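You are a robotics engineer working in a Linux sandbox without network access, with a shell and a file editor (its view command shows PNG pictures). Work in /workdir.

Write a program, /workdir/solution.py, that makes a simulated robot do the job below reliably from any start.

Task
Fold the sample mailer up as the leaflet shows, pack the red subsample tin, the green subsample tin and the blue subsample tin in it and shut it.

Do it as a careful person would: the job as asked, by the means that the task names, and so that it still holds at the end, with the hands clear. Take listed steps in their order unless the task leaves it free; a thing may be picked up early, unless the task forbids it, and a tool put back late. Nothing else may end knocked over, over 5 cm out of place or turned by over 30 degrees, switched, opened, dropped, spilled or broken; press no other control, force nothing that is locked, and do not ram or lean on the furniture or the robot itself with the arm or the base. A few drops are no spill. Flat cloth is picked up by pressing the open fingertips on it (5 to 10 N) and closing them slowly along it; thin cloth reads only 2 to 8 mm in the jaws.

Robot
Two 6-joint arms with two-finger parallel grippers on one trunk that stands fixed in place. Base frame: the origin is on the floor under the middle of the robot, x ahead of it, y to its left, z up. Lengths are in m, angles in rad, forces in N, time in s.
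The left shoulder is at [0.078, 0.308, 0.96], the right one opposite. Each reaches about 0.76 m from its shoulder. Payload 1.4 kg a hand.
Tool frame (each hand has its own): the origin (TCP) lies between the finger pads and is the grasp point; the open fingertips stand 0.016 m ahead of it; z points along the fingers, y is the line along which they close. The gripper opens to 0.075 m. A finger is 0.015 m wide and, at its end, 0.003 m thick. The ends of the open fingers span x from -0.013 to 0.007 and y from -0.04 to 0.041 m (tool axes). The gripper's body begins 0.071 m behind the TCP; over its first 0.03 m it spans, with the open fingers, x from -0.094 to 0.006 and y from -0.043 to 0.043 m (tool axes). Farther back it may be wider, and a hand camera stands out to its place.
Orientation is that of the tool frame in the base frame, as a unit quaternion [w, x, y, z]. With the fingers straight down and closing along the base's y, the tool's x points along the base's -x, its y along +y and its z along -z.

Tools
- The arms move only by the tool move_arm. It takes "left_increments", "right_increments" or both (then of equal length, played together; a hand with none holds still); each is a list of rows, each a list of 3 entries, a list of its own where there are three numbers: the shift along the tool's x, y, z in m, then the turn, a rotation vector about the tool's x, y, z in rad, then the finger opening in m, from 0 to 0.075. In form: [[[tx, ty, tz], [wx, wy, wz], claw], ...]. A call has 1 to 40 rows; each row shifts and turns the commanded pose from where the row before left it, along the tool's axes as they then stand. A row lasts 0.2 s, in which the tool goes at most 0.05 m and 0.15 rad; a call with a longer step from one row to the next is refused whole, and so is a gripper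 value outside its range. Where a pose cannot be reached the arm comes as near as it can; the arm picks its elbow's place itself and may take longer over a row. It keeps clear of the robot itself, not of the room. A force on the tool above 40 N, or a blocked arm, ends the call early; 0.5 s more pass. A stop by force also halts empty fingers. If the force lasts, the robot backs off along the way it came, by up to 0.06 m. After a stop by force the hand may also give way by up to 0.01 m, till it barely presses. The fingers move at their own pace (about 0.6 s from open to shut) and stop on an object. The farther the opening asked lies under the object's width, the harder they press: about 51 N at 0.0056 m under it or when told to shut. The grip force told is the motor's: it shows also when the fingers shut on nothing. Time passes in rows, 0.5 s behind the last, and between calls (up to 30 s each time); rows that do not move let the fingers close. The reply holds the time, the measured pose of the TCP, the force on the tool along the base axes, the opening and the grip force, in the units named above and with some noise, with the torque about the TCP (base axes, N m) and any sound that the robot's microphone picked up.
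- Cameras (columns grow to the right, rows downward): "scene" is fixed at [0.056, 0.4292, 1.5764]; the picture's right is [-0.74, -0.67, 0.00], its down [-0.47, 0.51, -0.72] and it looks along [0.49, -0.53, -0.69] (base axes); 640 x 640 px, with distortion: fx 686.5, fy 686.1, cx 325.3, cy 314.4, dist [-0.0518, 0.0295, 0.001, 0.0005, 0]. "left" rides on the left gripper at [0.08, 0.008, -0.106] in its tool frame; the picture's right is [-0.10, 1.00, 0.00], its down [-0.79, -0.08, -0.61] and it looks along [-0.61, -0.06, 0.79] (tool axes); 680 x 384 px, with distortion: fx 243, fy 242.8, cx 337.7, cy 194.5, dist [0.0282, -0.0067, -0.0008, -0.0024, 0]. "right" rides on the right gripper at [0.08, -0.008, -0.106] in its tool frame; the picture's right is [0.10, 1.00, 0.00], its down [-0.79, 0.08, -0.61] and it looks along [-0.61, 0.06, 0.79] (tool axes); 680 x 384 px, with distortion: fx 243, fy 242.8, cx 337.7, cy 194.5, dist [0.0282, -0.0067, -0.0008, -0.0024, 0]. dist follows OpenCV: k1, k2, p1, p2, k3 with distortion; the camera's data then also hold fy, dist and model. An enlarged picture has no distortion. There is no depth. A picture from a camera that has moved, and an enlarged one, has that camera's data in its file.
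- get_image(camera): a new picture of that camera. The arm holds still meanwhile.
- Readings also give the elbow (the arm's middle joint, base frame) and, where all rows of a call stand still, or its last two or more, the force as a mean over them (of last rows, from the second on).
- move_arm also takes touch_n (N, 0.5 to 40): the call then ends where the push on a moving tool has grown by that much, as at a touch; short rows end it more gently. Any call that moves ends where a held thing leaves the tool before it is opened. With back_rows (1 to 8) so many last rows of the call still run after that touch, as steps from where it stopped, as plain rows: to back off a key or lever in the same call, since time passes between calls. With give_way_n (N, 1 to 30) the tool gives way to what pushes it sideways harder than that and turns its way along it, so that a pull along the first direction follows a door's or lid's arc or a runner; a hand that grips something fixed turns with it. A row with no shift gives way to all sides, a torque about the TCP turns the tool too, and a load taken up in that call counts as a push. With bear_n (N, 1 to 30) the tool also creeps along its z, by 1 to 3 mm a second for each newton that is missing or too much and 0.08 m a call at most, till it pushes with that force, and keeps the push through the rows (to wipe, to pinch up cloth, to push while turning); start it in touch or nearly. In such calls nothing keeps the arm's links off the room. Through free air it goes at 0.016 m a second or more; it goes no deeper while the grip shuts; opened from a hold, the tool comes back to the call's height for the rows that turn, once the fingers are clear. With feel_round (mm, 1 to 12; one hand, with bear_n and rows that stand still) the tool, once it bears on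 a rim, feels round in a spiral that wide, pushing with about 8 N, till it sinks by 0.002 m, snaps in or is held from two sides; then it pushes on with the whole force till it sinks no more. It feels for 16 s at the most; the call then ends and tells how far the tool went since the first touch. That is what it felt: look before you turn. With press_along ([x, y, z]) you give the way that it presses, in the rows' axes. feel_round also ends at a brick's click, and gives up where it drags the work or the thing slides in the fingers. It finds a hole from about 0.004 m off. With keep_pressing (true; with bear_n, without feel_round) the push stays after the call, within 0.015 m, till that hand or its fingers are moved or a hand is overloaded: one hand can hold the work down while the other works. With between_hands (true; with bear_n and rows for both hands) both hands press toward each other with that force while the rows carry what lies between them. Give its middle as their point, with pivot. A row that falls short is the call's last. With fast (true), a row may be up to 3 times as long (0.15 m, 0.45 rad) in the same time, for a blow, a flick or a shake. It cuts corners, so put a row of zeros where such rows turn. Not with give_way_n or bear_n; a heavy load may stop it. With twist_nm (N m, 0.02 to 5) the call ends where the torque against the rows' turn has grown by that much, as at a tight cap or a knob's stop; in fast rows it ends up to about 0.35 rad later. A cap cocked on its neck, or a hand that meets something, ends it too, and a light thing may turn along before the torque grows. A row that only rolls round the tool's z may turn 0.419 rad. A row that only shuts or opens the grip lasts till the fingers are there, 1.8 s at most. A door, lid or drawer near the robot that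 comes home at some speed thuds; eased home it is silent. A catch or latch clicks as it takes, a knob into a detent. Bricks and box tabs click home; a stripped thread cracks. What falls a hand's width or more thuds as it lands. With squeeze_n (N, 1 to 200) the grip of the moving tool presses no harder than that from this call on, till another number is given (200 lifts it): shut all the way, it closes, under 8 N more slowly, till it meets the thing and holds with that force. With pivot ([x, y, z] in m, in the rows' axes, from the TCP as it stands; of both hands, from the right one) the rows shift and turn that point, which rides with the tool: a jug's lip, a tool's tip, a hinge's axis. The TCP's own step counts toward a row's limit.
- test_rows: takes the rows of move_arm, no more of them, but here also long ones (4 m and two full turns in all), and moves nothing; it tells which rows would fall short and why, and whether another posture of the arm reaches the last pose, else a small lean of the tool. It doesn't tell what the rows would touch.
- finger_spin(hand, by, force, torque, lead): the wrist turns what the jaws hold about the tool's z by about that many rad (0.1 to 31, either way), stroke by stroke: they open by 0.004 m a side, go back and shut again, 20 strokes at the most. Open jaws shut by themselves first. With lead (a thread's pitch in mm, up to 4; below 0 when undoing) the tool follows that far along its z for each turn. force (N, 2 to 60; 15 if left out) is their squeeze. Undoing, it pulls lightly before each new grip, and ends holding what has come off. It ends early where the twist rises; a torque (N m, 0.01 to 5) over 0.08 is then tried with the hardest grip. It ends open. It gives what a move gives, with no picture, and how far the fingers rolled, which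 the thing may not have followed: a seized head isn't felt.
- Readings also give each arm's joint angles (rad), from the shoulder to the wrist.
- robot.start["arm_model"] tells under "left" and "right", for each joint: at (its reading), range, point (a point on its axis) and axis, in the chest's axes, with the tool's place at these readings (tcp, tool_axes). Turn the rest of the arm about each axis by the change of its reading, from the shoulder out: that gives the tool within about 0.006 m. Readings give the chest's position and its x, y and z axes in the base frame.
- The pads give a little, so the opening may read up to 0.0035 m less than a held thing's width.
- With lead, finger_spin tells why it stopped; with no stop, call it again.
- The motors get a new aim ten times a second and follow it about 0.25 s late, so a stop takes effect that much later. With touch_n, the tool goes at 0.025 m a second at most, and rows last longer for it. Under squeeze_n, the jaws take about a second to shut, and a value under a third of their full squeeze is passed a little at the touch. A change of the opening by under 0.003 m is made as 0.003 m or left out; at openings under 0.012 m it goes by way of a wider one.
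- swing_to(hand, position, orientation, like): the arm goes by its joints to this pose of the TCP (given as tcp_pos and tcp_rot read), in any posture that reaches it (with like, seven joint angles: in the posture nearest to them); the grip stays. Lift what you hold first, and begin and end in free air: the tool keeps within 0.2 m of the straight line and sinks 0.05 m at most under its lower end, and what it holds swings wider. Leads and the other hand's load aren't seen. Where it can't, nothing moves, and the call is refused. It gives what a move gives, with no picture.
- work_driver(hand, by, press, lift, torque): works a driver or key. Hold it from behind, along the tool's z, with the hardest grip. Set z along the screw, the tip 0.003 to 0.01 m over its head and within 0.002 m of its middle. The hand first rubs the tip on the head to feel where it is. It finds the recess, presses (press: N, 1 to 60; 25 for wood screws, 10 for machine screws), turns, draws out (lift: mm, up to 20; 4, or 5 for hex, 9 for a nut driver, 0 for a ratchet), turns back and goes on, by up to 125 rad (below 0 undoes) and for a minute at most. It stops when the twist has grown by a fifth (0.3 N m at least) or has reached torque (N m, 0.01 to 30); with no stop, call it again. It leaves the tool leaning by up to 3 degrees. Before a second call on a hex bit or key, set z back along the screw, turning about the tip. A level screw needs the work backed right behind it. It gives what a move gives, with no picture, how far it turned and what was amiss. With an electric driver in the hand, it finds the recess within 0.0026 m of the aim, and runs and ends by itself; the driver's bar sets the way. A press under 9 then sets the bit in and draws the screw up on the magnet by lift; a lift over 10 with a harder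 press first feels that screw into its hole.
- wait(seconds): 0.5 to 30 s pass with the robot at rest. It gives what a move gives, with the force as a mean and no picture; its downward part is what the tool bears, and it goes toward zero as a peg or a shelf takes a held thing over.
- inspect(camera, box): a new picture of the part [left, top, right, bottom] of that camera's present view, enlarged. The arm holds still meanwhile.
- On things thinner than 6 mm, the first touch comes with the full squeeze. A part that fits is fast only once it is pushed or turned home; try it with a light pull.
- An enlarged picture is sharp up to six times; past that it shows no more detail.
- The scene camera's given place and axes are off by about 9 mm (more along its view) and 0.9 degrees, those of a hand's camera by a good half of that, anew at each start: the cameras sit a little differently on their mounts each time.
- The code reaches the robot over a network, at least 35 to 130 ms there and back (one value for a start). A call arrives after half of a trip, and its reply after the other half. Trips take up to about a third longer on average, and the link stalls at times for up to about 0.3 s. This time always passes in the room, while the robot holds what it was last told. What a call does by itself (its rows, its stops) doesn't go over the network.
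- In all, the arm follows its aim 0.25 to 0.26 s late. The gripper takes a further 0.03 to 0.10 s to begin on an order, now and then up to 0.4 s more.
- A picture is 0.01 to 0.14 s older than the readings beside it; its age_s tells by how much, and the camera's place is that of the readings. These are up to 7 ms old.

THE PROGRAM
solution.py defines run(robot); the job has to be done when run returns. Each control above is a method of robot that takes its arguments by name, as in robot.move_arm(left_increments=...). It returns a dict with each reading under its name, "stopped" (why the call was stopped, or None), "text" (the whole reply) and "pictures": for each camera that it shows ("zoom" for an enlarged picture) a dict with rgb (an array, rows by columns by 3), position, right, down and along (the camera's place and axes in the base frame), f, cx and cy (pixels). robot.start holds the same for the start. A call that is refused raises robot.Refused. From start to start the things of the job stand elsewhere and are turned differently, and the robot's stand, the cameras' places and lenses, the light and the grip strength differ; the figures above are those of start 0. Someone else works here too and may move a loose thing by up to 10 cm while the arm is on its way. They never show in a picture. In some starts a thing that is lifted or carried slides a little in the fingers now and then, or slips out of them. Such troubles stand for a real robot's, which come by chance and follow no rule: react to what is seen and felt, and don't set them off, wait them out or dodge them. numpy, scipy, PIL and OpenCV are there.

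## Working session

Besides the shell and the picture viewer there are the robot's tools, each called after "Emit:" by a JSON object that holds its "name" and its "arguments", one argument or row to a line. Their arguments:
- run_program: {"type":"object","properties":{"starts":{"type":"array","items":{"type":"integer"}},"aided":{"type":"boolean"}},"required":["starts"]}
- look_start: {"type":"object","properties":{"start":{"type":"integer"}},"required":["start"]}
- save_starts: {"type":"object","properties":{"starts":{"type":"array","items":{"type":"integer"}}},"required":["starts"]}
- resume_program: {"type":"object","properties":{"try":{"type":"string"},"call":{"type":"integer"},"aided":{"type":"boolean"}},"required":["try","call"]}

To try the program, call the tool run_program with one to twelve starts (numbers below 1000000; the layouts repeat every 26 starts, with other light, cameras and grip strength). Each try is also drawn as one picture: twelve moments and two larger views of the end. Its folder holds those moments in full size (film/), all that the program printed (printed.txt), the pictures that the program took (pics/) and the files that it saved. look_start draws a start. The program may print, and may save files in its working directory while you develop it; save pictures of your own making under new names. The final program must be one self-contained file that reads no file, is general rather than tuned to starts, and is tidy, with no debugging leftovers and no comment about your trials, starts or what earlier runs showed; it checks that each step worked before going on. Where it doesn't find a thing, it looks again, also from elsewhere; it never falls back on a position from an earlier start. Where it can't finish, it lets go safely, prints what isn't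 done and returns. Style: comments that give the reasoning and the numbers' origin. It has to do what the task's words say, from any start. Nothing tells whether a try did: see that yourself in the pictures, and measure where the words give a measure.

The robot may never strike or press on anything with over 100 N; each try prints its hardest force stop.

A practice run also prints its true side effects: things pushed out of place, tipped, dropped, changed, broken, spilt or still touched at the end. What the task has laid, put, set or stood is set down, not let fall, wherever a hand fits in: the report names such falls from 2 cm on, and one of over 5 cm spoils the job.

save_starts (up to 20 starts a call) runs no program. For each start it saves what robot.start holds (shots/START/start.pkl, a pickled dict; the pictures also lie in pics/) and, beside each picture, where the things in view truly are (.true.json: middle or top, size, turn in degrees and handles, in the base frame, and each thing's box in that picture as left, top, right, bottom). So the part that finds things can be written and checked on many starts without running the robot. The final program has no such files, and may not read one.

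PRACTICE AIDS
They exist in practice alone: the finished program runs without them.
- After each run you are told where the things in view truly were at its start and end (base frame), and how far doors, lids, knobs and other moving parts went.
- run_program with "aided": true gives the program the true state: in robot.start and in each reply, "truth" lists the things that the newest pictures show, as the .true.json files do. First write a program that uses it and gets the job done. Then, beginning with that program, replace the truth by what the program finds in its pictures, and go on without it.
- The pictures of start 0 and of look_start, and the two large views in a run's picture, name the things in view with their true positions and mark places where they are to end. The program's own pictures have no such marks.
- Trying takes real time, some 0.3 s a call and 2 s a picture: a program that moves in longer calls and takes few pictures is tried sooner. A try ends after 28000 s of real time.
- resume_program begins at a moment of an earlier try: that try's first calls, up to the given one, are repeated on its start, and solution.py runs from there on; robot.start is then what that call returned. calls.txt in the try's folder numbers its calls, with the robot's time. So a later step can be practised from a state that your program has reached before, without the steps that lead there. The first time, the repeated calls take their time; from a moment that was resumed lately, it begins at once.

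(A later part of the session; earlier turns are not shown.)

```bash
cd /workdir && cat src/f_job.py
```

```text
# ---------------------------------------------------------------- the job

TRIES = 10                  # so often a step is tried: a tin may slip out time and again
SLOTS = (-48, 0, 48)        # where the tins stand along the box (mm); beyond 55 a wing would land on them
# Spins and leans, away from the box, at which a hand that touches a tin's lid clears the table by 13 mm.
DRAGS = [(0, 38, 0), (0, 38, -25), (0, 20, -38), (0, 50, -20), (45, 38, -25), (-45, 38, -25), (90, 38, 0), (90, 30, -30)]


def in_work_room(home, point):
    """Whether a tin at this point would be in the way of the flat blank or of a hand working low beside it."""
    u, v, _ = home.flat("base", point)
    return abs(u) < 175 and v < 295 or abs(u) < 205 and v < 230 or abs(u) < 335 and v < 125


class Job(Folder):
    def __init__(self, robot):
        super().__init__(robot)
        self.flat_home = None   # where the blank is to lie
        self.tins = {}          # colour: where it stands
        self.batches = []       # calibration pictures
        self.tuned = False
        self.random = np.random.default_rng(0)      # for the poses from which they are taken
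        self.table = None       # what else stands on the table
        self.tries = Counter()  # how often each step has been tried

    # -- finding things

    def viewpoints(self):
        """Take the hands to the places from which they see the table, one at each turn: their
        stations, then high over their sides, then leaning forward, and last looking into the box."""
        self.stand_back(*HANDS)
        yield
        for aim in (lambda side: Aim([0.36, -0.3 * side, TABLE + 0.2], DOWN, 0.075),
                    lambda side: Aim([0.41, -0.3 * side, TABLE + 0.2], rot("y", -25) @ DOWN, 0.075),
                    lambda side: Aim(self.home.at(side * 170, -10, 160), self.home.hand(side * 90, side * 10), 0.075)):
            self.rig.travel({hand: aim(arm.side) for hand, arm in self.arms.items()}, hold=1)
            yield

    def survey(self):
        """Find the blank, calibrate the arms roughly against it, and choose where to fold it."""
        sights = [self.see(hand) for hand in HANDS]
        for _ in self.viewpoints():
            sights += [self.see(hand) for hand in HANDS]
            self.learn_colours(sights)
            self.mailer = find_flat(map(self.evidence, sights), self.home, 0.3, 180)
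            if self.mailer:
                break
        else:
            raise Trouble("the flat mailer is not seen")
        self.calibrate(4)
        for sight in sights:
            sight.update()
        sights += self.batches[-1]["sights"]
        self.find_tins()
        self.table = TableMap(map(self.evidence, sights), self.mailer, self.tins.values())
        self.edge = front_edge(map(self.evidence, sights))
        # The arms work best on a mailer 0.42 m out, but its base has to lie on the table.
        self.home = Mailer([max(0.42, self.edge + 0.058), -0.03, TABLE], -96 if self.edge < 0.36 else -92)
        # While it is flat, it may have to stay nearer, for the leaflet. And a finger that closes on
        # the front wall's edge must not catch the table's edge just before it.
        for nearer in (0, -10, 10, 20, 30, 40, 45):
            self.flat_home = Mailer(self.home.centre - [nearer / 1000, 0, 0], self.home.yaw)
            if (not -0.008 < self.flat_home.at(35, -109.3, 0)[0] - self.edge < 0.022
                    and all(self.table.bare(self.flat_home.at(u, v, 0), 0.018) for u, v in ((-62, 250), (0, 254), (62, 250)))):
                break

    def calibrate(self, count):
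        """Calibrate both arms from pictures of the flat blank, so many for each hand."""
        blank, batch = self.mailer, dict(centre=self.mailer.centre, yaw=self.mailer.yaw, sights=[])

        def take(hand):
            sight = self.see(hand)
            rough = find_flat([self.evidence(sight)], blank, 0.1, 15) or blank
            seen = measure_against_blank(sight, self.grey[hand], blank, rough)
            batch["sights"] += [sight] * (seen is not None)
            return seen

        def from_stations():
            self.rig.travel({hand: self.station(hand) for hand in HANDS}, hold=4)     # a picture is older than its readings
            return [take(hand) for hand in HANDS]

        before = from_stations()
        for hand, arm in self.arms.items():
            taken = [sight.q for past in self.batches for sight in past["sights"] if sight.arm is arm]
            self.rig.travel({OTHER[hand]: Aim([0.32, 0.36 * arm.side, 0.92], DOWN, 0.0)})
            for aim in calibration_aims(arm, blank.at(*MIDDLE), count, taken, self.random):
                self.rig.travel({hand: aim}, hold=4)
                take(hand)
        moved = [np.linalg.norm(a - b) for a, b in zip(before, from_stations()) if a is not None and b is not None]
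        if min(moved, default=1) > 0.005 or any(sum(sight.arm is arm for sight in batch["sights"]) < count
                                                for arm in self.arms.values()):
            raise Trouble("the blank did not lie still to be measured")
        self.batches.append(batch)
        calibrate(self.arms, self.batches)
        for batch in self.batches:      # a sound picture misses by 2 of its spreads at most
            batch["sights"] = [sight for sight in batch["sights"] if sight.miss < 5]
        calibrate(self.arms, self.batches)
        self.mailer = Mailer(batch["centre"], batch["yaw"])
        self.learn_colours(batch["sights"])

    def learn_colours(self, sights):
        self.grey = {hand: table_tint([sight.view for sight in sights if sight.arm.hand == hand]) for hand in HANDS}

    def tune(self):
        self.calibrate(6)
        self.tuned = True
        self.find_tins()

    def tin_at(self, colour, hand, guess):
        """Where an enlarged picture shows a tin near the guess, and how surely. A whole ring scores 0.8
        and more. A part of one, which a loop of cord may be too, counts as much where the tin was expected."""
        point, plain = tin_near(self.evidence(self.see(hand, round_tin(guess))), colour, guess)
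        return plain + 0.18 * (colour in self.tins and np.linalg.norm(point - self.tins[colour]) < 0.03), point

    def find_tins(self, colours=COLOURS):
        """Try every patch of a tin's colour, those seen from nearest first."""
        best = {colour: (0, None) for colour in colours}
        for _ in self.viewpoints():
            seen = {hand: self.evidence(self.see(hand)) for hand in HANDS}
            for colour in colours:
                guesses = [(hand, guess) for hand in HANDS for guess in tin_guesses(seen[hand], colour)[:3]]
                for hand, guess in sorted(guesses, key=lambda pair: np.linalg.norm(seen[pair[0]].view.place - pair[1])):
                    if best[colour][0] < 0.8:
                        found = self.tin_at(colour, hand, guess + CARD * UP * self.in_box(guess))
                        best[colour] = max(best[colour], found, key=lambda each: each[0])
            if min(sure for sure, _ in best.values()) >= 0.8:
                break
        for colour, (sure, point) in best.items():
            if sure < 0.62:
                raise Trouble(f"the {colour} tin is not seen")
            self.tins[colour] = point

    def find_mailer(self):
        for _ in self.viewpoints():
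            with suppress(Trouble):
                return self.look(stay=HANDS)
        raise Trouble("the mailer is not seen")

    def look_round(self):
        self.look()
        self.find_tins()

    # -- setting out

    def way_home(self):
        """The poses through which the blank is slid. A long turn is made near the table's edge, clear of the leaflet."""
        if abs(wrap(self.flat_home.yaw - self.mailer.yaw)) < 25:
            return [self.flat_home]
        middle = np.r_[self.edge + 0.15, self.flat_home.at(*MIDDLE)[1:]]
        ends = [Mailer(middle - rot("z", yaw) @ MIDDLE / 1000, yaw) for yaw in (self.mailer.yaw, self.flat_home.yaw)]
        return ends[int(np.linalg.norm(self.mailer.at(*MIDDLE) - middle) < 0.03):] + [self.flat_home]

    def at_home(self, leeway=1):
        u, v, _ = self.flat_home.flat("base", self.mailer.centre)
        return max(abs(u) / 15, abs(v) / 7, abs(wrap(self.mailer.yaw - self.flat_home.yaw)) / 2.5) < leeway

    def slide_home(self):
        for _ in range(4):
            if not self.at_home():
                self.slide(self.way_home()[0])

    def in_the_way(self, point):
        poses = [self.mailer] + self.way_home()
        swept = np.concatenate([a.toward(b, share).corners() for a, b in zip(poses, poses[1:])
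                                for share in np.linspace(0, 1, 12)])
        hull = cv2.convexHull((swept[:, :2] * 1000).astype(np.float32))
        return in_work_room(self.home, point) or cv2.pointPolygonTest(hull, tuple(point[:2] * 1000), True) > -36

    # -- tins

    def hand_for(self, point):
        return "left" if point[1] > self.home.centre[1] else "right"

    def tin_grip(self, hand, point, least=6):
        """The aim that grips a tin, leaning toward the shoulder no more than the reach asks for, and that lean."""
        arm = self.arms[hand]
        for lean in range(least, 47, 4):    # at more than 46 degrees the camera would meet the table
            axes = arm.leaning_back(point, lean)
            grip = Aim(np.r_[point[:2], TABLE + 0.01] + 0.003 * axes[:, 2], axes, 0.072)
            if arm.reaches([grip.shifted(0.04 * UP), grip], elbow=0.8):
                return grip, lean
        return None, 90

    def drag_tin(self, colour, hand, touch, way, way_in, way_out):
        """Press the shut fingertips on a tin's lid and slide it along."""
        self.stand_back(OTHER[hand])
        self.rig.travel({hand: way_in[0]})
        self.rig.move({hand: [*way_in[1:], touch.shifted(0.006 * UP)]})
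        self.rig.settle(hand)
        self.rig.move({hand: [touch, touch.but(push=-5 * UP)]}, step=0.005)
        self.rig.follow(hand, [touch.shifted(way).but(push=-5 * UP + 1.5 * unit(way))], most=3, within=0.003, step=0.008)
        self.rig.move({hand: [touch.shifted(way), touch.shifted(way + 0.01 * UP), *way_out]})
        self.tins[colour] = self.tins[colour] + way
        self.look_round()

    def draw_in(self, colour, hand):
        """Fetch a tin that stands too far to be gripped. With its camera aside the hand can lean further."""
        arm, point = self.arms[hand], self.tins[colour]
        inward = (arm.foot - point) * [1, 1, 0]
        way = inward * (1 - 0.635 / np.linalg.norm(inward))
        stretches = ((46, 0), (52, 0), (58, 0), (58, 0.006), (64, 0.006), (64, 0.012), (70, 0.014))
        for elbow, (lean, short) in [(0.75, each) for each in stretches] + [(0, stretches[-1])]:
            touch = Aim(point + short * unit(inward) + (TIN_TOP + 0.002) * UP,
                        arm.leaning_back(point, lean) @ rot("z", -arm.side * 90), 0)
            above = touch.shifted(0.025 * UP + 0.02 * unit(inward))
            if arm.reaches([above, touch], 0.045, elbow):
                clear = touch.shifted(0.05 * UP + way)
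                return self.drag_tin(colour, hand, touch, way, [clear, above], [clear])
        raise Trouble(f"the {colour} tin stands out of reach")

    def draw_clear(self, colour, hand):
        """Fetch a tin that stands too close to the box to be gripped, by the way that leaves the hand most room."""
        mailer, arm, point = self.mailer, self.arms[hand], self.tins[colour]
        v, choices = mailer.flat("base", point)[1], []
        ends = [mailer.at(arm.side * 245, along, 0) for along in (np.clip(v, -20, 170), v, 70, 170, -20)]
        for end, (spin, lean_u, lean_v) in itertools.product([end for end in ends if self.room_for(colour, end)], DRAGS):
            touch = Aim(point + (TIN_TOP + 0.002) * UP, mailer.hand(arm.side * spin, arm.side * lean_u, lean_v), 0)
            path = [touch.shifted(end - point + 0.05 * UP), touch.shifted(0.02 * UP), touch, touch.shifted(end - point)]
            if arm.reaches(path, elbow=0.6):
                choices.append((min(clearance(mailer, [self.station(hand), *path]), 0.015), end, path))
        gap, end, path = max(choices, key=lambda choice: choice[0], default=(0, None, None))
        if gap < 0.004:
            raise Trouble(f"no hand gets at the {colour} tin beside the box")
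        self.drag_tin(colour, hand, path[2], end - point, path[:2], path[:1])

    def seat_tin(self, colour, hand):
        """Slide a tin that is in the box, but not in a slot, to the nearest free one."""
        mailer, side, point = self.mailer, self.arms[hand].side, self.tins[colour]
        u, _, _ = mailer.flat("base", point)
        way = mailer.at(min(self.free_slots(colour), key=lambda slot: abs(slot - u)), 2, 2.8) - point
        touch = Aim(point + (TIN_TOP + 0.001) * UP, mailer.hand(side * 90, side * 12), 0)
        outside = touch.but(tip=mailer.at(side * 190, -25, 95))
        self.drag_tin(colour, hand, touch, way, [outside, touch.shifted(0.06 * UP), touch.shifted(0.02 * UP)],
                      [touch.shifted(way + 0.06 * UP), outside])

    def pick_tin(self, colour, least_lean=6):
        """Grip a tin. It may have been moved, so the hand looks again from just above it.

        Returns the hand, the aim at which it truly has the tin, and its lean.
        """
        point = self.tins[colour]
        hand = self.hand_for(point)
        arm, (grip, lean) = self.arms[hand], self.tin_grip(hand, point, least_lean)
        if grip is None:
            raise Trouble(f"the {colour} tin stands out of reach")
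        self.stand_back(OTHER[hand])
        self.rig.travel({hand: grip.shifted(0.04 * UP)})
        self.rig.settle(hand)
        sure, seen = self.tin_at(colour, hand, point)
        if sure < 0.8 or np.linalg.norm(seen - point) > 0.015:
            raise Trouble(f"the {colour} tin is not where it was")
        self.tins[colour], grip = seen, grip.shifted(seen - point)
        self.rig.move({hand: [grip.shifted(0.025 * UP), grip.shifted(0.008 * UP)]}, step=0.015)
        self.rig.settle(hand)
        self.rig.move({hand: grip}, step=0.004)
        self.rig.settle(hand)
        self.rig.jaws(hand, 0.046, 1)
        self.rig.jaws(hand, 0, 4, squeeze_n=30)
        if not 0.036 < arm.width < 0.045:
            raise Trouble(f"the {colour} tin is not in the fingers")
        miss = (arm.tip - grip.tip) @ grip.axes * [1, 0, 1]     # across the jaws the tin has centred itself
        return hand, grip.but(opening=0).shifted(grip.axes @ miss), lean

    def carry(self, hand, path, **options):
        """Take a held tin along a path. After a stop it goes on, unless the tin has slipped out."""
        arm = self.arms[hand]
        for _ in range(4):
            try:
                stop = self.rig.move({hand: path}, **options)
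            except Trouble as trouble:
                stop = trouble
            if arm.width < 0.036:
                raise Trouble("a tin slipped out of the fingers")
            if not stop:
                return
            path = path[int(np.argmin([np.linalg.norm(aim.tip - arm.tip) for aim in path])):]
        raise Trouble("a tin cannot be carried on")

    def room_for(self, colour, spot):
        """Whether a spot is bare table, with room for the fingers between a tin there and the others."""
        return (spot[0] > self.edge + 0.04 and self.table.bare(spot, 0.045)
                and all(np.linalg.norm(spot - tin) > 0.085 for other, tin in self.tins.items() if other != colour))

    def spare_spot(self, colour):
        """The nearest bare spot of the table that is out of the way and in easy reach."""
        point = self.tins[colour]
        hand = self.hand_for(point)
        spots = [np.array([x, y, TABLE]) for x in np.arange(self.edge + 0.06, 0.66, 0.02)
                 for y in np.arange(-0.52, 0.37, 0.02)]
        for spot in sorted(spots, key=lambda spot: np.linalg.norm(spot - point)):
            if (self.hand_for(spot) == hand and np.linalg.norm((spot - self.arms[hand].foot)[:2]) < 0.56
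                    and not any(self.in_the_way(spot + [dx, dy, 0]) for dx in (-0.01, 0.01) for dy in (-0.01, 0.01))
                    and self.room_for(colour, spot)):
                return spot
        raise Trouble(f"there is no room to put the {colour} tin aside")

    def well_placed(self, colour):
        point = self.tins[colour]
        return not self.in_the_way(point) and self.tin_grip(self.hand_for(point), point)[1] <= 26

    def put_down(self, hand, down):
        self.carry(hand, [down.shifted(0.008 * UP), down], step=0.005)
        self.rig.jaws(hand, 0.06, 2, squeeze_n=200)
        self.rig.move({hand: down.but(opening=0.065).shifted(0.045 * UP)})

    def put_aside(self, colour):
        hand = self.hand_for(self.tins[colour])
        if self.tin_grip(hand, self.tins[colour])[0] is None:
            return self.draw_in(colour, hand)
        spot = self.spare_spot(colour)
        hand, grip, lean = self.pick_tin(colour, self.tin_grip(self.hand_for(spot), spot)[1])
        down = Aim(grip.tip + spot - self.tins[colour], self.arms[hand].leaning_back(spot, lean), 0)
        self.carry(hand, [grip.shifted(0.028 * UP), down.shifted(0.028 * UP)])
        self.put_down(hand, down)
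        self.tins[colour] = spot
        self.find_tins([colour])

    def in_box(self, point):
        u, v, _ = self.mailer.flat("base", point)
        return bool(self.latched) and abs(u) < 85 and abs(v) < 48

    def packed(self, colour):
        """Whether a tin stands in a slot, where the wings and the tuck flap pass it."""
        u, v, _ = self.mailer.flat("base", self.tins[colour])
        return self.in_box(self.tins[colour]) and min(abs(u - slot) for slot in SLOTS) < 7 and v > -14

    def free_slots(self, colour):
        """The slots that the other tins leave to this one, each shifted off a neighbour that crowds it."""
        others = [self.mailer.flat("base", point)[0] for other, point in self.tins.items()
                  if other != colour and self.in_box(point)]

        def room(u):
            return min([abs(u - other) for other in others] + [SLOTS[-1]])

        return [max(range(slot - 3, slot + 4), key=lambda u: room(u) - 0.1 * abs(u - slot))
                for slot in SLOTS if room(slot) > 22]

    def pack(self, colour):
        """Do what brings a tin nearer to its place in the box."""
        self.let_go()
        point = self.tins[colour]
        hand = self.hand_for(point)
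        grip, lean = self.tin_grip(hand, point)
        if np.linalg.norm(self.mailer.centre - self.home.centre) > 0.03 or abs(self.mailer.yaw - self.home.yaw) > 8:
            self.hold_wall(self.hand_for(self.mailer.centre))
            self.let_go()
            self.find_tins()
        elif self.in_box(point):
            self.seat_tin(colour, hand)
        elif grip and clearance(self.mailer, [self.station(hand), grip.shifted(0.04 * UP), grip]) < 0.012:
            self.draw_clear(colour, hand)
        elif lean > 26:     # leaning further, the hand would not get over the box's side
            self.put_aside(colour)
        else:
            self.set_in(colour)

    def set_in(self, colour):
        """Set a tin down in the box. Each hand fills its slots from the farthest, so no tin passes over another."""
        hand, grip, lean = self.pick_tin(colour)
        arm = self.arms[hand]
        mailer, side = self.look(stay=[hand]), arm.side
        waiting = sum(not self.in_box(point) and self.hand_for(point) == hand for point in self.tins.values())
        slot = self.free_slots(colour)[::-side][:waiting][-1]
        axes, held = mailer.hand(side * 90, side * lean), (grip.tip - self.tins[colour]) @ grip.axes

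        def over(u, v, z, opening=0.0):
            return Aim(mailer.at(u, v, z) + axes @ held, axes, opening)

        # Round the lid's wing before the hand turns, and low for as long as can be, lest the tin slip out.
        u, v, _ = mailer.flat("base", grip.tip)
        corners = [mailer.at(side * max(side * u, 235), v, 42), mailer.at(side * 235, -30, 42)]
        way = [grip.shifted(0.032 * UP), *(Aim(tip, arm.leaning_back(tip, lean), 0) for tip in corners),
               over(side * 195, -25, 48), over(side * 160, -20, 86), over(slot, -10, 80), over(slot, -4, 45),
               over(slot, 0, 27)]
        self.carry(hand, way)
        for z in (10, 3.5):
            self.rig.settle(hand)
            self.carry(hand, [over(slot, 0, z)], step=0.008)
        if arm.tip[2] > arm.aim.tip[2] + 0.011:
            self.carry(hand, way[::-1])
            self.put_down(hand, grip)
            raise Trouble(f"the {colour} tin came down on something")
        self.rig.settle(hand)
        self.rig.jaws(hand, 0.047, 2, squeeze_n=200)
        self.rig.move({hand: [over(slot, 0, 30, 0.047), over(slot, -10, 74, 0.047), over(side * 190, -25, 95, 0.05)]})
        self.tins[colour] = mailer.at(slot, 0, 2.8)
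        self.look_round()

    # -- the whole job

    def stages(self):
        """Per stage its steps: what is to be done, whether it is, and the move that does it."""
        def past(name, degrees):
            return lambda: self.mailer.angles[name] >= degrees

        def step(what, done, move, *arguments):
            return what, done, lambda: move(*arguments)

        def once(what, move, *arguments, done=lambda: True):
            return step(what, lambda: self.tries[what] and done(), move, *arguments)

        def tipped(hand):
            return lambda: self.mailer.rolled(hand) >= 7

        def ear_steps(hand, walls=("back", "front"), degrees=68):
            # Once the side wall stands, it keeps the ears in.
            return [step(f"fold the {hand} {wall} ear in",
                         lambda name=f"{hand} {wall} ear": past(name, degrees)() or past(f"{hand} outer", 38)(),
                         self.fold_ear, hand, wall) for wall in walls]

        def side_steps(hand):
            return ear_steps(hand, degrees=55) + [
                step(f"raise the {hand} side wall", past(f"{hand} outer", 38), self.raise_side, hand),
                step("stand the back wall up", lambda: self.latched or past("back", 81)(), self.poke_back, hand),
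                step(f"roll the {hand} inner wall down till it clicks", lambda: hand in self.latched, self.roll_side, hand)]

        def wing_steps(hand):
            return [step(f"crease the {hand} wing", past(f"{hand} wing", 40), self.crack_wing, hand),
                    step(f"fold the {hand} wing in", past(f"{hand} wing", 91), self.fold_wing, hand)]

        def back_wall_up():
            # With its ears folded it can no longer be overbent, so a first result under 84 degrees is bettered.
            return past("back", 90 - 6 * self.tries["raise the back wall"])()

        return [
            [step("find the mailer and the tins", lambda: self.edge is not None, self.survey)],
            [*(step(f"put the {colour} tin aside", lambda colour=colour: self.well_placed(colour), self.put_aside, colour)
               for colour in COLOURS),
             step("slide the blank within reach", self.at_home, self.slide_home),
             step("calibrate the arms", lambda: self.tuned, self.tune)],
            [step("slide the blank back", lambda: self.at_home(3), self.slide_home),
             *(step(f"crease the {hand} side flap", tipped(hand), self.pry_side, hand) for hand in HANDS)],
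            [step("crease the front wall", past("front", 4), self.pry_front),
             step("crease the back wall", past("back", 20), self.crack_back),
             step("raise the front wall", past("front", 40), self.raise_front),
             step("raise the back wall", back_wall_up, self.raise_back)],
            ear_steps("right"), ear_steps("left"), side_steps("left"), side_steps("right"),
            [step("open the lid wide", lambda: self.mailer.angles["lid"] < -10, self.bend_lid_back, "right"),
             *(once(f"press the {hand} wall's top flat", self.press_rim, hand) for hand in HANDS)],
            [step(f"pack the {colour} tin", lambda colour=colour: self.packed(colour), self.pack, colour)
             for colour in COLOURS],
            wing_steps("right"), wing_steps("left"),
            [step("fold the tuck flap", past("tuck", 40), self.crack_tuck, "left")],
            # By itself the lid rests at 52 degrees at most: lower down, its hidden tuck flap is holding it.
            [step("crease the lid", past("lid", 26), self.crease_lid),
             step("put the tuck flap inside the front wall", past("lid", 58), self.tuck_in),
             once("press the lid shut", self.press_lid, done=past("lid", 87))]]

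    def work_through(self, steps):
        """Do the first step that is not done, and look again, till all are done."""
        while True:
            what, _, move = next((step for step in steps if not step[1]()), (None,) * 3)
            if what is None:
                return
            if self.tries[what] == TRIES:
                raise Trouble(f"cannot {what}")
            if self.edge is not None and self.mailer.centre[0] < self.edge + 0.015:
                raise Trouble("the mailer has slid to the table's edge")
            self.tries[what] += 1
            self.attempt(what, move)

    def attempt(self, what, move):
        """Make a move. After a mishap let go, and find again whatever may have been shifted."""
        try:
            move()
        except (Trouble, self.robot.Refused):
            self.make_safe()
            if self.edge is not None:
                self.insist(self.find_mailer)
            if "tin" in what.split():
                self.insist(self.find_tins)

    def insist(self, search):
        """A search that fails, or whose hands are stopped on their way, is made up to three times."""
        for _ in range(2):
            with suppress(Trouble, self.robot.Refused):
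                return search()
            self.back_off()
        return search()

    def make_safe(self):
        """Set down a tin that is still in the fingers, and take both hands off the work."""
        for hand, arm in self.arms.items():
            if arm.aim.opening == 0 and 0.036 < arm.width < 0.045:
                with suppress(Trouble, self.robot.Refused):
                    self.rig.move({hand: arm.aim.but(tip=[*arm.aim.tip[:2], TABLE + 0.012])}, step=0.01, touch_n=10)
        self.back_off()


def run(robot):
    job = Job(robot)
    stages = job.stages()
    for number, steps in enumerate(stages):
        try:
            job.work_through(steps)
        except (Trouble, robot.Refused) as trouble:
            job.make_safe()
            with suppress(Trouble, robot.Refused):
                job.stand_back(*HANDS)
            undone = [what for what, done, _ in steps if not done()]
            undone += [what for later in stages[number + 1:] for what, _, _ in later]
            print(f"Stopped: {trouble}. Not done: {'; '.join(dict.fromkeys(undone))}.")
            return
    print("The mailer is folded, packed and shut.")
```

```bash
cd /workdir && sed -n 380,740p src/e_hands.py
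```

```text
    def poke_back(self, hand):
        """Nudge the back wall, which rests anywhere in a band of ten degrees, to just short of upright.

        Further out, its ear would stand in the inner wall's way; further in, the lid's wing would.
        """
        side = self.arms[hand].side

        def behind(angle, force=0.0, gap=0):
            bent = mailer.folded({"back": angle})
            axes = rot(mailer.axes[:, 0], max(angle, 84) - 90) @ mailer.hand(side * 90, side * 58)
            return Aim(bent.on("lid", side * 72, 163.5, 18.6 - gap), axes, 0.04, force * bent.normal("back"))

        for goal in (85, 88, 91):
            mailer = self.hold_wall(OTHER[hand])
            near = behind(mailer.angles["back"], gap=15)
            self.rig.travel({hand: near.drawn_back(0.085)})
            self.rig.move({hand: near})
            self.rig.move({hand: behind(goal, 0.6)}, step=0.006)
            self.rig.move({hand: behind(80, gap=6)}, step=0.008)
            self.rig.move({hand: behind(80, gap=6).drawn_back(0.085)})
            if self.look({"back": 85}).angles["back"] >= 81:
                return

    # -- ears and sides

    def fold_ear(self, hand, wall):
        """Push an ear round with shut fingers and hold it there."""
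        mailer, side = self.hold_wall(OTHER[hand]), self.arms[hand].side
        name, outward = f"{hand} {wall} ear", side * mailer.axes[:, 0]
        first, top = mailer.angles[name], 138
        # Rows: the ear's angle, the hand's spin, its lean outward and its lean to the back.
        if wall == "front":
            table = (90, 75, 45, -10), (120, 90, 42, 0)
        elif first < 38:    # a back ear that points back has to be fetched from behind first
            table, top = ((-12, -30, 42, -14), (10, -30, 44, -28), (50, -30, 44, -30), (70, -30, 46, -36), (92, -30, 50, -34)), 94
        else:
            table = (45, 80, 45, -32), (70, 80, 43, -28), (110, 80, 42, -26), (138, 80, 38, -30)

        def push(angle, force=1.6, gap=0.0):
            bent, (angles, *columns) = mailer.folded({name: angle}), zip(*table)
            spin, lean_u, lean_v = (np.interp(angle, angles, column) for column in columns)
            aim = touching(bent, name, side * 122, 73.5 if wall == "back" else -73.5,
                           mailer.hand(side * spin, side * lean_u, lean_v), force)
            return aim.shifted(-gap * bent.normal(name))

        near = push(first, 0, 0.009)
        self.rig.travel({hand: near.shifted(0.07 * outward + 0.02 * UP)})
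        self.rig.move({hand: [near.shifted(0.04 * outward + 0.01 * UP), near]})
        self.rig.crank(hand, push, first, top, lead=20, most=2.5)
        self.robot.wait(seconds=6)
        out = push(top - 62, 0)
        self.rig.move({hand: [push(top - 25, 0), push(top - 45, 0), out, out.shifted(0.04 * outward),
                              out.shifted(0.08 * outward + 0.05 * UP)]}, step=0.02)
        self.look({name: 0.57 * top})

    def raise_side(self, hand):
        """Hook a finger under a side flap and stand it up; it comes to rest at 47 degrees."""
        mailer, side = self.hold_wall(OTHER[hand]), self.arms[hand].side
        outer, top, inner = (f"{hand} {part}" for part in ("outer", "top", "inner"))
        first, outward = max(mailer.angles[outer], 0), side * mailer.axes[:, 0]
        tipped = mailer.rolled(hand) - mailer.angles[outer]

        def swing(angle, effort=1):
            bent = mailer.folded({outer: angle, top: np.interp(angle - first, (0, 25), (0, 8 * effort)),
                                  inner: np.interp(angle - first, (0, 4, 25), (tipped, tipped + 10, 18 + 7 * effort))})
            push = effort * bent.frame(inner)[0] @ [-side * np.interp(angle, (8, 25), (0.8, -0.3)), 0, 1.2]
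            edge = bent.on(inner, side * 213.7, -18, -1.4)
            under = edge + min(0.012, (edge[2] - TABLE - 0.003) / cos(48)) * mailer.hand(0, side * 48)[:, 2]
            on_face = astride(mailer, side, bent.on(inner, side * 197, -18, -1.4), 48,
                              np.interp(angle, (30, 80), (0, -35)), 0.044, 1, push)
            return astride(mailer, side, under, 48, 0, 0.044, 1, push).toward(on_face, np.interp(angle, (10, 28), (0, 1)))

        under = swing(first, 0)
        before = under.shifted(0.022 * outward)
        self.rig.travel({hand: before.shifted(0.04 * UP)})
        self.rig.move({hand: before.shifted(0.005 * UP)})
        self.rig.settle(hand)
        self.rig.move({hand: [before, under]}, step=0.006)
        self.rig.crank(hand, swing, first, max(28, first + 4), lead=7, most=2)
        self.rig.crank(hand, swing, max(28, first + 4), 92, lead=14, most=2)
        self.robot.wait(seconds=3)
        self.rig.move({hand: [swing(75, 0.5), swing(58, 0), swing(42, 0), swing(42, 0).drawn_back(0.035)]}, step=0.015)
        self.look({outer: 47, top: 3, inner: 16})

    def roll_side(self, hand):
        """Roll the inner wall over the ears into the box, then lever its tab into the slot."""
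        mailer, side = self.hold_wall(OTHER[hand]), self.arms[hand].side
        outer, top, inner = (f"{hand} {part}" for part in ("outer", "top", "inner"))

        def roll(total, gap=0):
            # Pushed close to its crease, the inner wall takes the other two panels along before it bends.
            def at(*values):
                return np.interp(total, (66, 124, 156, 180, 204, 230), values)
            wall, rim = at(47, 92, 92, 91, 90, 89), at(3, 9, 36, 56, 76, 82)
            bent = mailer.folded({outer: wall, top: rim, inner: total - wall - rim})
            push = bent.frame(inner)[0] @ [side * at(0, 0.3, 1.6, 2, 2, 1.4), 0, at(0, 1.5, 3.8, 3.8, 3.6, 2.2)]
            point = bent.on(inner, side * at(170, 170, 170, 171, 173, 186), -18, -1.4 - gap) + 0.002 * UP
            return astride(mailer, side, point, at(48, 44, 28, 18, 16, 8), at(-10, -35, -31, -29, -29, -27),
                           at(0.04, 0.04, 0.04, 0.04, 0.04, 0.038), -1, push)

        def stand(wall, gap=0):
            bent = mailer.folded({outer: wall})
            return astride(mailer, side, bent.on(outer, side * 144, -18, -1.4 - gap), 48, np.interp(wall, (47, 92), (-10, -35)),
                           0.074, 1, 2 * (gap == 0) * bent.normal(outer))

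        clicks = self.rig.clicks
        if mailer.rolled(hand) < 110:
            self.rig.travel({hand: roll(66, 16).drawn_back(0.05)})
            self.rig.move({hand: [roll(66, 16), roll(66, 6)]}, step=0.015)
            for first, last in ((66, 124), (124, 160), (160, 204), (204, 230)):
                self.rig.crank(hand, roll, first, last, lead=24, most=3)
        else:       # a flap that has sprung back stays curled, and goes over the ears by itself as its wall is stood up
            near = stand(mailer.angles[outer], 10)
            self.rig.travel({hand: near.drawn_back(0.05)})
            self.rig.move({hand: near}, step=0.015)
            self.rig.crank(hand, stand, mailer.angles[outer], 92, lead=16, most=3)
            self.rig.move({hand: [astride(mailer, side, mailer.at(side * 95, -15, z), lean, -29, opening, 1, stand(90).push - force * UP)
                                  for z, lean, opening, force in ((38, 26, 0.056, 0), (34, 8, 0.038, 3))]}, step=0.008)
        if self.look({outer: 89, top: 82, inner: 59}, stay=HANDS).angles[outer] > 75 and self.rig.clicks == clicks:
            self.latch(hand)
        upright = astride(self.mailer, side, self.mailer.at(side * 103.6, -15, 47), 0, -24, 0.0275, 1)
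        # Rolled inward, this wrist is close to the other hand, so it leans back out as the fingers open.
        self.rig.move({hand: self.arms[hand].aim.toward(upright, 0.25).but(opening=0.026, push=(0, 0, 0))}, hold=2, squeeze_n=200)
        self.rig.move({hand: [upright, upright.shifted(0.035 * UP), upright.shifted(mailer.axes @ [side * 0.08, -0.02, 0.06])]}, step=0.02)
        # A loose wall springs back to 50 degrees. One that was upright before has clicked already.
        shut = {outer: 89.5, top: 88, inner: 91.5, f"{hand} front ear": 90, f"{hand} back ear": 90}
        if self.rig.clicks == clicks and mailer.angles[outer] < 85:
            self.look({outer: 70, top: 45, inner: 45})
        elif self.look(shut).angles[outer] > 80:
            self.latched.add(hand)
            self.mailer = self.mailer.folded(shut)

    def latch(self, hand):
        """Clamp the doubled side wall (85.1 to 94.6 mm from the middle, 61 high) and roll it inward till it clicks."""
        mailer, side, clicks = self.mailer, self.arms[hand].side, self.rig.clicks

        def deep(z, opening):
            return astride(mailer, side, mailer.at(side * 94.6, -15, z), 0, -24, opening, 1)

        def rolled(lean, bite):
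            depth = (bite + 9.5 * sin(lean)) / cos(lean)
            width = 9.5 * cos(lean) + depth * sin(lean)
            return astride(mailer, side, mailer.at(side * 85.1, -15, 61 - depth), -lean, -24, width / 1000, -1, -8 * UP).but(opening=0)

        # The fingers have to bite 12 mm deep, and the wedge of the wall lifts them by up to 6 as they close.
        for bite in (18, 22, 16):
            self.rig.move({hand: [deep(36, 0.028), deep(35, 0.016), deep(35, 0.0095).but(opening=0)]},
                          step=0.002, swing=0.05, hold=3, squeeze_n=200)
            if self.mailer.flat("base", self.arms[hand].tip)[2] > 50:       # a finger stands on the wall's top
                return
            self.rig.move({hand: deep(35, 0.0095).but(opening=0.013)}, hold=1)
            self.rig.move({hand: deep(61 - bite, 0.0095).but(opening=0.013)}, step=0.005)
            self.rig.settle(hand)
            self.rig.move({hand: deep(61 - bite, 0.0095).but(opening=0)}, hold=6, squeeze_n=30)
            for lean in (14, 19, 24):
                self.rig.move({hand: rolled(lean, bite)}, swing=0.04)
                if self.rig.clicks > clicks:
                    return

    def press_rim(self, hand):
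        """Press a side wall's narrow top flat: rolling leaves its inner edge up to 15 degrees high."""
        self.let_go()
        mailer, side = self.mailer, self.arms[hand].side

        def press(gap, force=0):
            return Aim(mailer.at(side * 87, -8, 61 + gap), mailer.hand(side * 90, -side * 5, -10), 0, -force * UP)

        beside = press(45).shifted(0.07 * side * mailer.axes[:, 0])
        self.rig.travel({hand: beside})
        self.rig.move({hand: [press(25), press(6)]}, step=0.015)
        self.rig.settle(hand)
        self.rig.move({hand: [press(0), press(0, 14)]}, step=0.005)
        self.robot.wait(seconds=6)
        self.rig.move({hand: [press(0), press(25), beside]})
        self.look()

    # -- the lid

    def bend_lid_back(self, hand):
        """Bend the lid backward, out of the wrists' way."""
        mailer, side = self.hold_wall(OTHER[hand]), self.arms[hand].side

        def push(angle, force=3, gap=0):
            bent = mailer.folded({"lid": -angle})
            axes = mailer.hand(side * 90, side * 32, np.interp(angle, (0, 55), (-38, -20)))
            return Aim(bent.on("lid", side * 52, 184.4, 3.9 + gap), axes, 0, -force * bent.normal("lid"))

        first = -mailer.angles["lid"]
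        before = push(min(first, 0), 0, 40).shifted(0.04 * side * mailer.axes[:, 0])
        self.rig.travel({hand: before})
        self.rig.move({hand: push(first, 0, 8)})
        self.rig.crank(hand, push, first, 56, lead=18, most=2)
        self.rig.move({hand: [push(35, 0), push(10, 0), before]})
        self.look({"lid": -18})

    def crack_wing(self, hand):
        """Pinch a wing and turn it about its crease; it comes to rest at 50 degrees."""
        mailer, side, name = self.hold_wall(OTHER[hand], 90), self.arms[hand].side, f"{hand} wing"

        def pinch(angle, lid, opening=0.0, depth=12):
            bent = mailer.folded({name: angle, "lid": lid})
            z, x = (bent.frame(name)[0] @ way for way in ([-side * cos(20), -sin(20), 0], [side * sin(20), -cos(20), 0]))
            return Aim(bent.on(name, side * (81.7 + depth), 167.4), np.c_[x, np.cross(z, x), z], opening)

        first, lid = max(mailer.angles[name], 6), max(mailer.angles["lid"], -14)
        # The hand cannot lean as far back as the lid does, but its tips go along the wing as it stands.
        way_in = [pinch(first, lid, 0.056).but(tip=mailer.on(name, side * (81.7 + depth), 167.4)) for depth in (72, 12)]
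        self.rig.travel({hand: way_in[0].shifted(0.02 * UP)})
        self.rig.move({hand: way_in})
        self.rig.move({hand: pinch(first, lid, 0.012)}, step=0.006)
        self.rig.jaws(hand, 0, 4, squeeze_n=200)
        self.rig.move({hand: [pinch(angle, np.interp(angle, (first, 50), (lid, -4)))
                              for angle in np.linspace(first, 98, 7)[1:]]}, swing=0.08)
        self.robot.wait(seconds=4)
        self.rig.move({hand: [pinch(80, -4), pinch(62, -4)]})
        self.rig.jaws(hand, 0.04, 2)
        self.rig.move({hand: pinch(62, -4, 0.04).drawn_back(0.06)})
        self.rig.travel({hand: pinch(15, -10, 0.056, 75)})
        self.look({name: 52, "lid": mailer.angles["lid"]})

    def fold_wing(self, hand):
        """Push a wing on round, then clamp it against the lid, so that it rests just inside square."""
        mailer, side, name = self.hold_wall(OTHER[hand], 90), self.arms[hand].side, f"{hand} wing"
        first, lid = mailer.angles[name], mailer.angles["lid"]
        axes = rot(mailer.axes[:, 0], -8) @ rot(UP, -side * 12) @ mailer.hand(side * 90, side * 68)
        back = jaw_line(axes, mailer.axes[:, 1])

        def push(angle, effort=1, gap=0):
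            bent = mailer.folded({name: angle, "lid": lid + effort * np.interp(angle, (first, first + 15, max(90, first + 20), 120), (0, 4, 0, -4))})
            point = bent.on(name, side * np.interp(angle, (60, 120), (113.7, 117.7)), 165.4,
                            -1.4 - gap - np.interp(angle, (0, 90), (5, 0)))
            force = effort * np.interp(angle, (first, first + 25), (0.5, 2))
            return Aim(point + 0.028 * back, axes, 0.056, force * bent.normal(name))

        def clamp(depth, opening):
            corner = mailer.on("lid", side * 83, 167.4, -2)
            return Aim(corner + (axes[:, 2] * depth - back * opening / 2) / 1000, axes, opening / 1000)

        near = push(first, 0, 8)
        self.rig.travel({hand: near.drawn_back(0.045).shifted(0.02 * UP)})
        self.rig.move({hand: [near.drawn_back(0.045), near]})
        for start, end in ((first, 95), (95, 128)):
            self.rig.crank(hand, push, start, end, lead=22, most=2.5)
        self.rig.move({hand: [clamp(36, 44), clamp(45, 36), clamp(48, 29)]}, step=0.005, hold=1)
        self.robot.wait(seconds=6)
        self.rig.move({hand: [clamp(45, 44), clamp(25, 58), clamp(-10, 62), clamp(-50, 62)]}, step=0.012)
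        self.look({name: 96, "lid": lid})

    def crack_tuck(self, hand):
        """Pinch the tuck flap and turn it about its crease; it comes to rest at 50 degrees."""
        mailer, side = self.hold_wall(OTHER[hand], 90), self.arms[hand].side
        first, lid = mailer.angles["tuck"], mailer.angles["lid"]

        def pinch(angle, lid, opening=0.0, askew=0):
            axes = rot(mailer.axes[:, 0], angle + lid + askew) @ mailer.hand(side * 90, side * 50)
            return Aim(mailer.folded({"tuck": angle, "lid": lid}).on("tuck", side * 45, 231.2), axes, opening)

        askew = max(0, 6 - first - lid)     # the hand cannot lean as far back as the lid does
        round_it = pinch(first, lid, 0.056, askew)
        self.rig.travel({hand: round_it.drawn_back(0.065).shifted(0.03 * side * mailer.axes[:, 0])})
        self.rig.move({hand: [round_it.drawn_back(0.065), round_it]})
        self.rig.move({hand: pinch(first + askew, lid, 0.012)})
        self.rig.jaws(hand, 0, 4, squeeze_n=200)
        self.rig.move({hand: [pinch(angle, min(lid, 76 - angle)) for angle in np.linspace(first + askew, 96, 7)[1:]]}, swing=0.08)
        self.robot.wait(seconds=4)
        self.rig.move({hand: [pinch(76, lid), pinch(54, lid)]})
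        self.rig.jaws(hand, 0.04, 2)
        self.rig.move({hand: pinch(54, lid, 0.04).drawn_back(0.07)})
        self.look({"tuck": 50, "lid": lid})

    def crease_lid(self):
        """Swing the lid nearly shut with a fingertip on the tuck flap; it comes to rest at 36 degrees."""
        self.let_go()
        mailer = self.mailer
        first, tuck = mailer.angles["lid"], mailer.angles["tuck"]

        def push(lid, effort=1, gap=0.0):
            # This close to its crease, the flap bends by only 12 degrees.
            bent = mailer.folded({"lid": lid, "tuck": tuck + effort * np.interp(lid - first, (0, 60), (0, 12))})
            axes = mailer.hand(15, 15, -22)
            force = effort * np.interp(lid - first, (0, 30, 80), (0.2, 1.2, 1.9))
            return touching(bent, "tuck", 10, 228, axes, force, (0, force * np.interp(lid, (0, 80), (-0.3, 0.4)))
                            ).shifted(-gap * bent.normal("tuck"))

        near = push(first, 0, 0.01)
        self.rig.travel({"right": near.shifted(0.04 * UP + 0.13 * mailer.axes[:, 0])})
        self.rig.move({"right": [near.shifted(0.035 * UP), near]})
        self.rig.settle("right")
        self.rig.crank("right", push, first, 63, lead=12, most=1.5)
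        self.robot.wait(seconds=6)
        self.rig.move({"right": [push(52, 0.5), push(40, 0), push(28, 0), push(28, 0).shifted(0.03 * UP)]}, step=0.012)
        self.look({"lid": 36, "tuck": tuck})

    def tuck_in(self):
        """Bend the tuck flap with one finger till its edge is behind the front wall; the other finger
        then takes the lid down. Fingertips slide freely on the card, so nothing here rests on friction."""
        mailer = self.mailer
        back, rest, first = mailer.axes[:, 1], mailer.angles["lid"], mailer.angles["tuck"]

        def fence(u, gap, force=0.0, z=30):
            # The light box would slide, turn or tip, so the flat side of the left fingers lies across its back.
            axes = rot(UP, np.interp(u, (60, 120), (0, 15))) @ mailer.hand(0, -61)
            return Aim(mailer.at(-u, 58.9 + gap, z), axes, 0, -force * back)

        def on_flap(lid, tuck, reach, opening, on_tuck=0.0, on_lid=0.0, gap=0):
            bent, axes = mailer.folded({"lid": lid, "tuck": tuck}), mailer.hand(90, 20, 20 - max(lid, 45))
            return Aim(bent.on("tuck", -32, 209.2 + reach, -1.4 - gap) + jaw_line(axes, back) * opening / 2, axes, opening,
                       on_tuck * bent.normal("tuck") + on_lid * bent.normal("lid"))

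        def on_lid(lid, lean, opening, force):
            bent, axes = mailer.folded({"lid": lid}), mailer.hand(90, 20, -lean)
            return Aim(bent.on("lid", -32, 187, -1.4) - jaw_line(axes, back) * opening / 2, axes, opening, force * bent.normal("lid"))

        way_in = [fence(150, 12, z=70), fence(110, 12, z=50), fence(60, 10, z=38), fence(6, 10)]
        above = on_flap(rest, first, 34, 0.04, gap=30)
        self.rig.travel({"left": way_in[0], "right": above.drawn_back(0.02)})
        self.rig.move({"left": way_in[1:], "right": [above, above, on_flap(rest, first, 34, 0.04, gap=12)]})
        for hand in HANDS:
            self.rig.settle(hand)
        self.rig.move({"left": [fence(6, 0), fence(6, 0, 0.6)]}, step=0.003)
        # The lid gives by up to 14 degrees; at 48 the flap's edge still passes 25 mm over the front wall.
        # From 105 degrees on the flap fits behind that wall, and its crease takes 0.125 N m.
        high = max(rest + 2, 48)
        path = [on_flap(lid, tuck, *rest_of_row) for lid, tuck, *rest_of_row in (
            (rest, first, 34, 0.04), ((rest + high) / 2, 68, 33, 0.04, 1.4), (high, 80, 31, 0.04, 2.6), (high, 92, 30, 0.04, 3.4),
            (high, 104, 30, 0.036, 3.8), (high, 112, 30, 0.032, 4, 0.8), (high, 117, 31, 0.032, 4, 1.3)) if tuck >= first]
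        path += [on_flap(lid, 117, 31, 0.032, 4, 0.65 + 0.05 * (lid - rest)) for lid in (54, 60, 65, 70) if lid > high + 2]
        lag, (left, right) = np.zeros(3), self.arms.values()
        for aim in path:
            # Where the left fingers have got to tells how far the box has slid.
            slid = back * np.clip((left.tip - left.aim.tip) @ back, -0.012, 0.012)
            self.rig.move({"right": aim.shifted(slid + lag), "left": fence(6, 0, max(0.6, aim.push @ back - 0.5))}, step=0.005)
            lag = np.clip(lag + 0.7 * (aim.tip + slid - right.tip), -0.01, 0.01)
        # Let go of any sooner, the lid would pull the flap out again.
        down = [on_lid(*row).shifted(slid) for row in
                ((72, 38, 0.036, 2), (76, 24, 0.044, 2.5), (82, 12, 0.052, 3.5), (91, 10, 0.052, 6))]
        self.rig.move({"right": down, "left": [fence(6, 0, 1), fence(6, 2), fence(6, 8), fence(6, 10)]}, step=0.005, hold=3)
        self.rig.move({"left": way_in[-2::-1], "right": [down[-1].but(push=(0, 0, 0)).shifted(up * UP) for up in (0, 0.02, 0.06)]})
        self.look({"lid": 84, "tuck": 94})

    def press_lid(self):
        """Press the lid home and hold it there, so that its crease springs back less."""
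        mailer = self.mailer

        def press(lid, force=0.0, gap=0.0):
            bent = mailer.folded({"lid": lid})
            return touching(bent, "lid", 4, 189, mailer.hand(90, 20, -10)).but(push=-force * UP).shifted(gap * UP)

        first = mailer.angles["lid"]
        self.rig.travel({"right": press(first, gap=0.05)})
        self.rig.move({"right": press(first, gap=0.006)})
        self.rig.settle("right")
        self.rig.move({"right": [press(first, 1), press(max(first, 80), 3), press(90, 5), press(92, 8)]}, step=0.005)
        self.robot.wait(seconds=12)
        self.rig.move({"right": [press(90), press(90, gap=0.01), press(90, gap=0.06)]}, step=0.01)
        self.look({"lid": 90, "tuck": 90})
```

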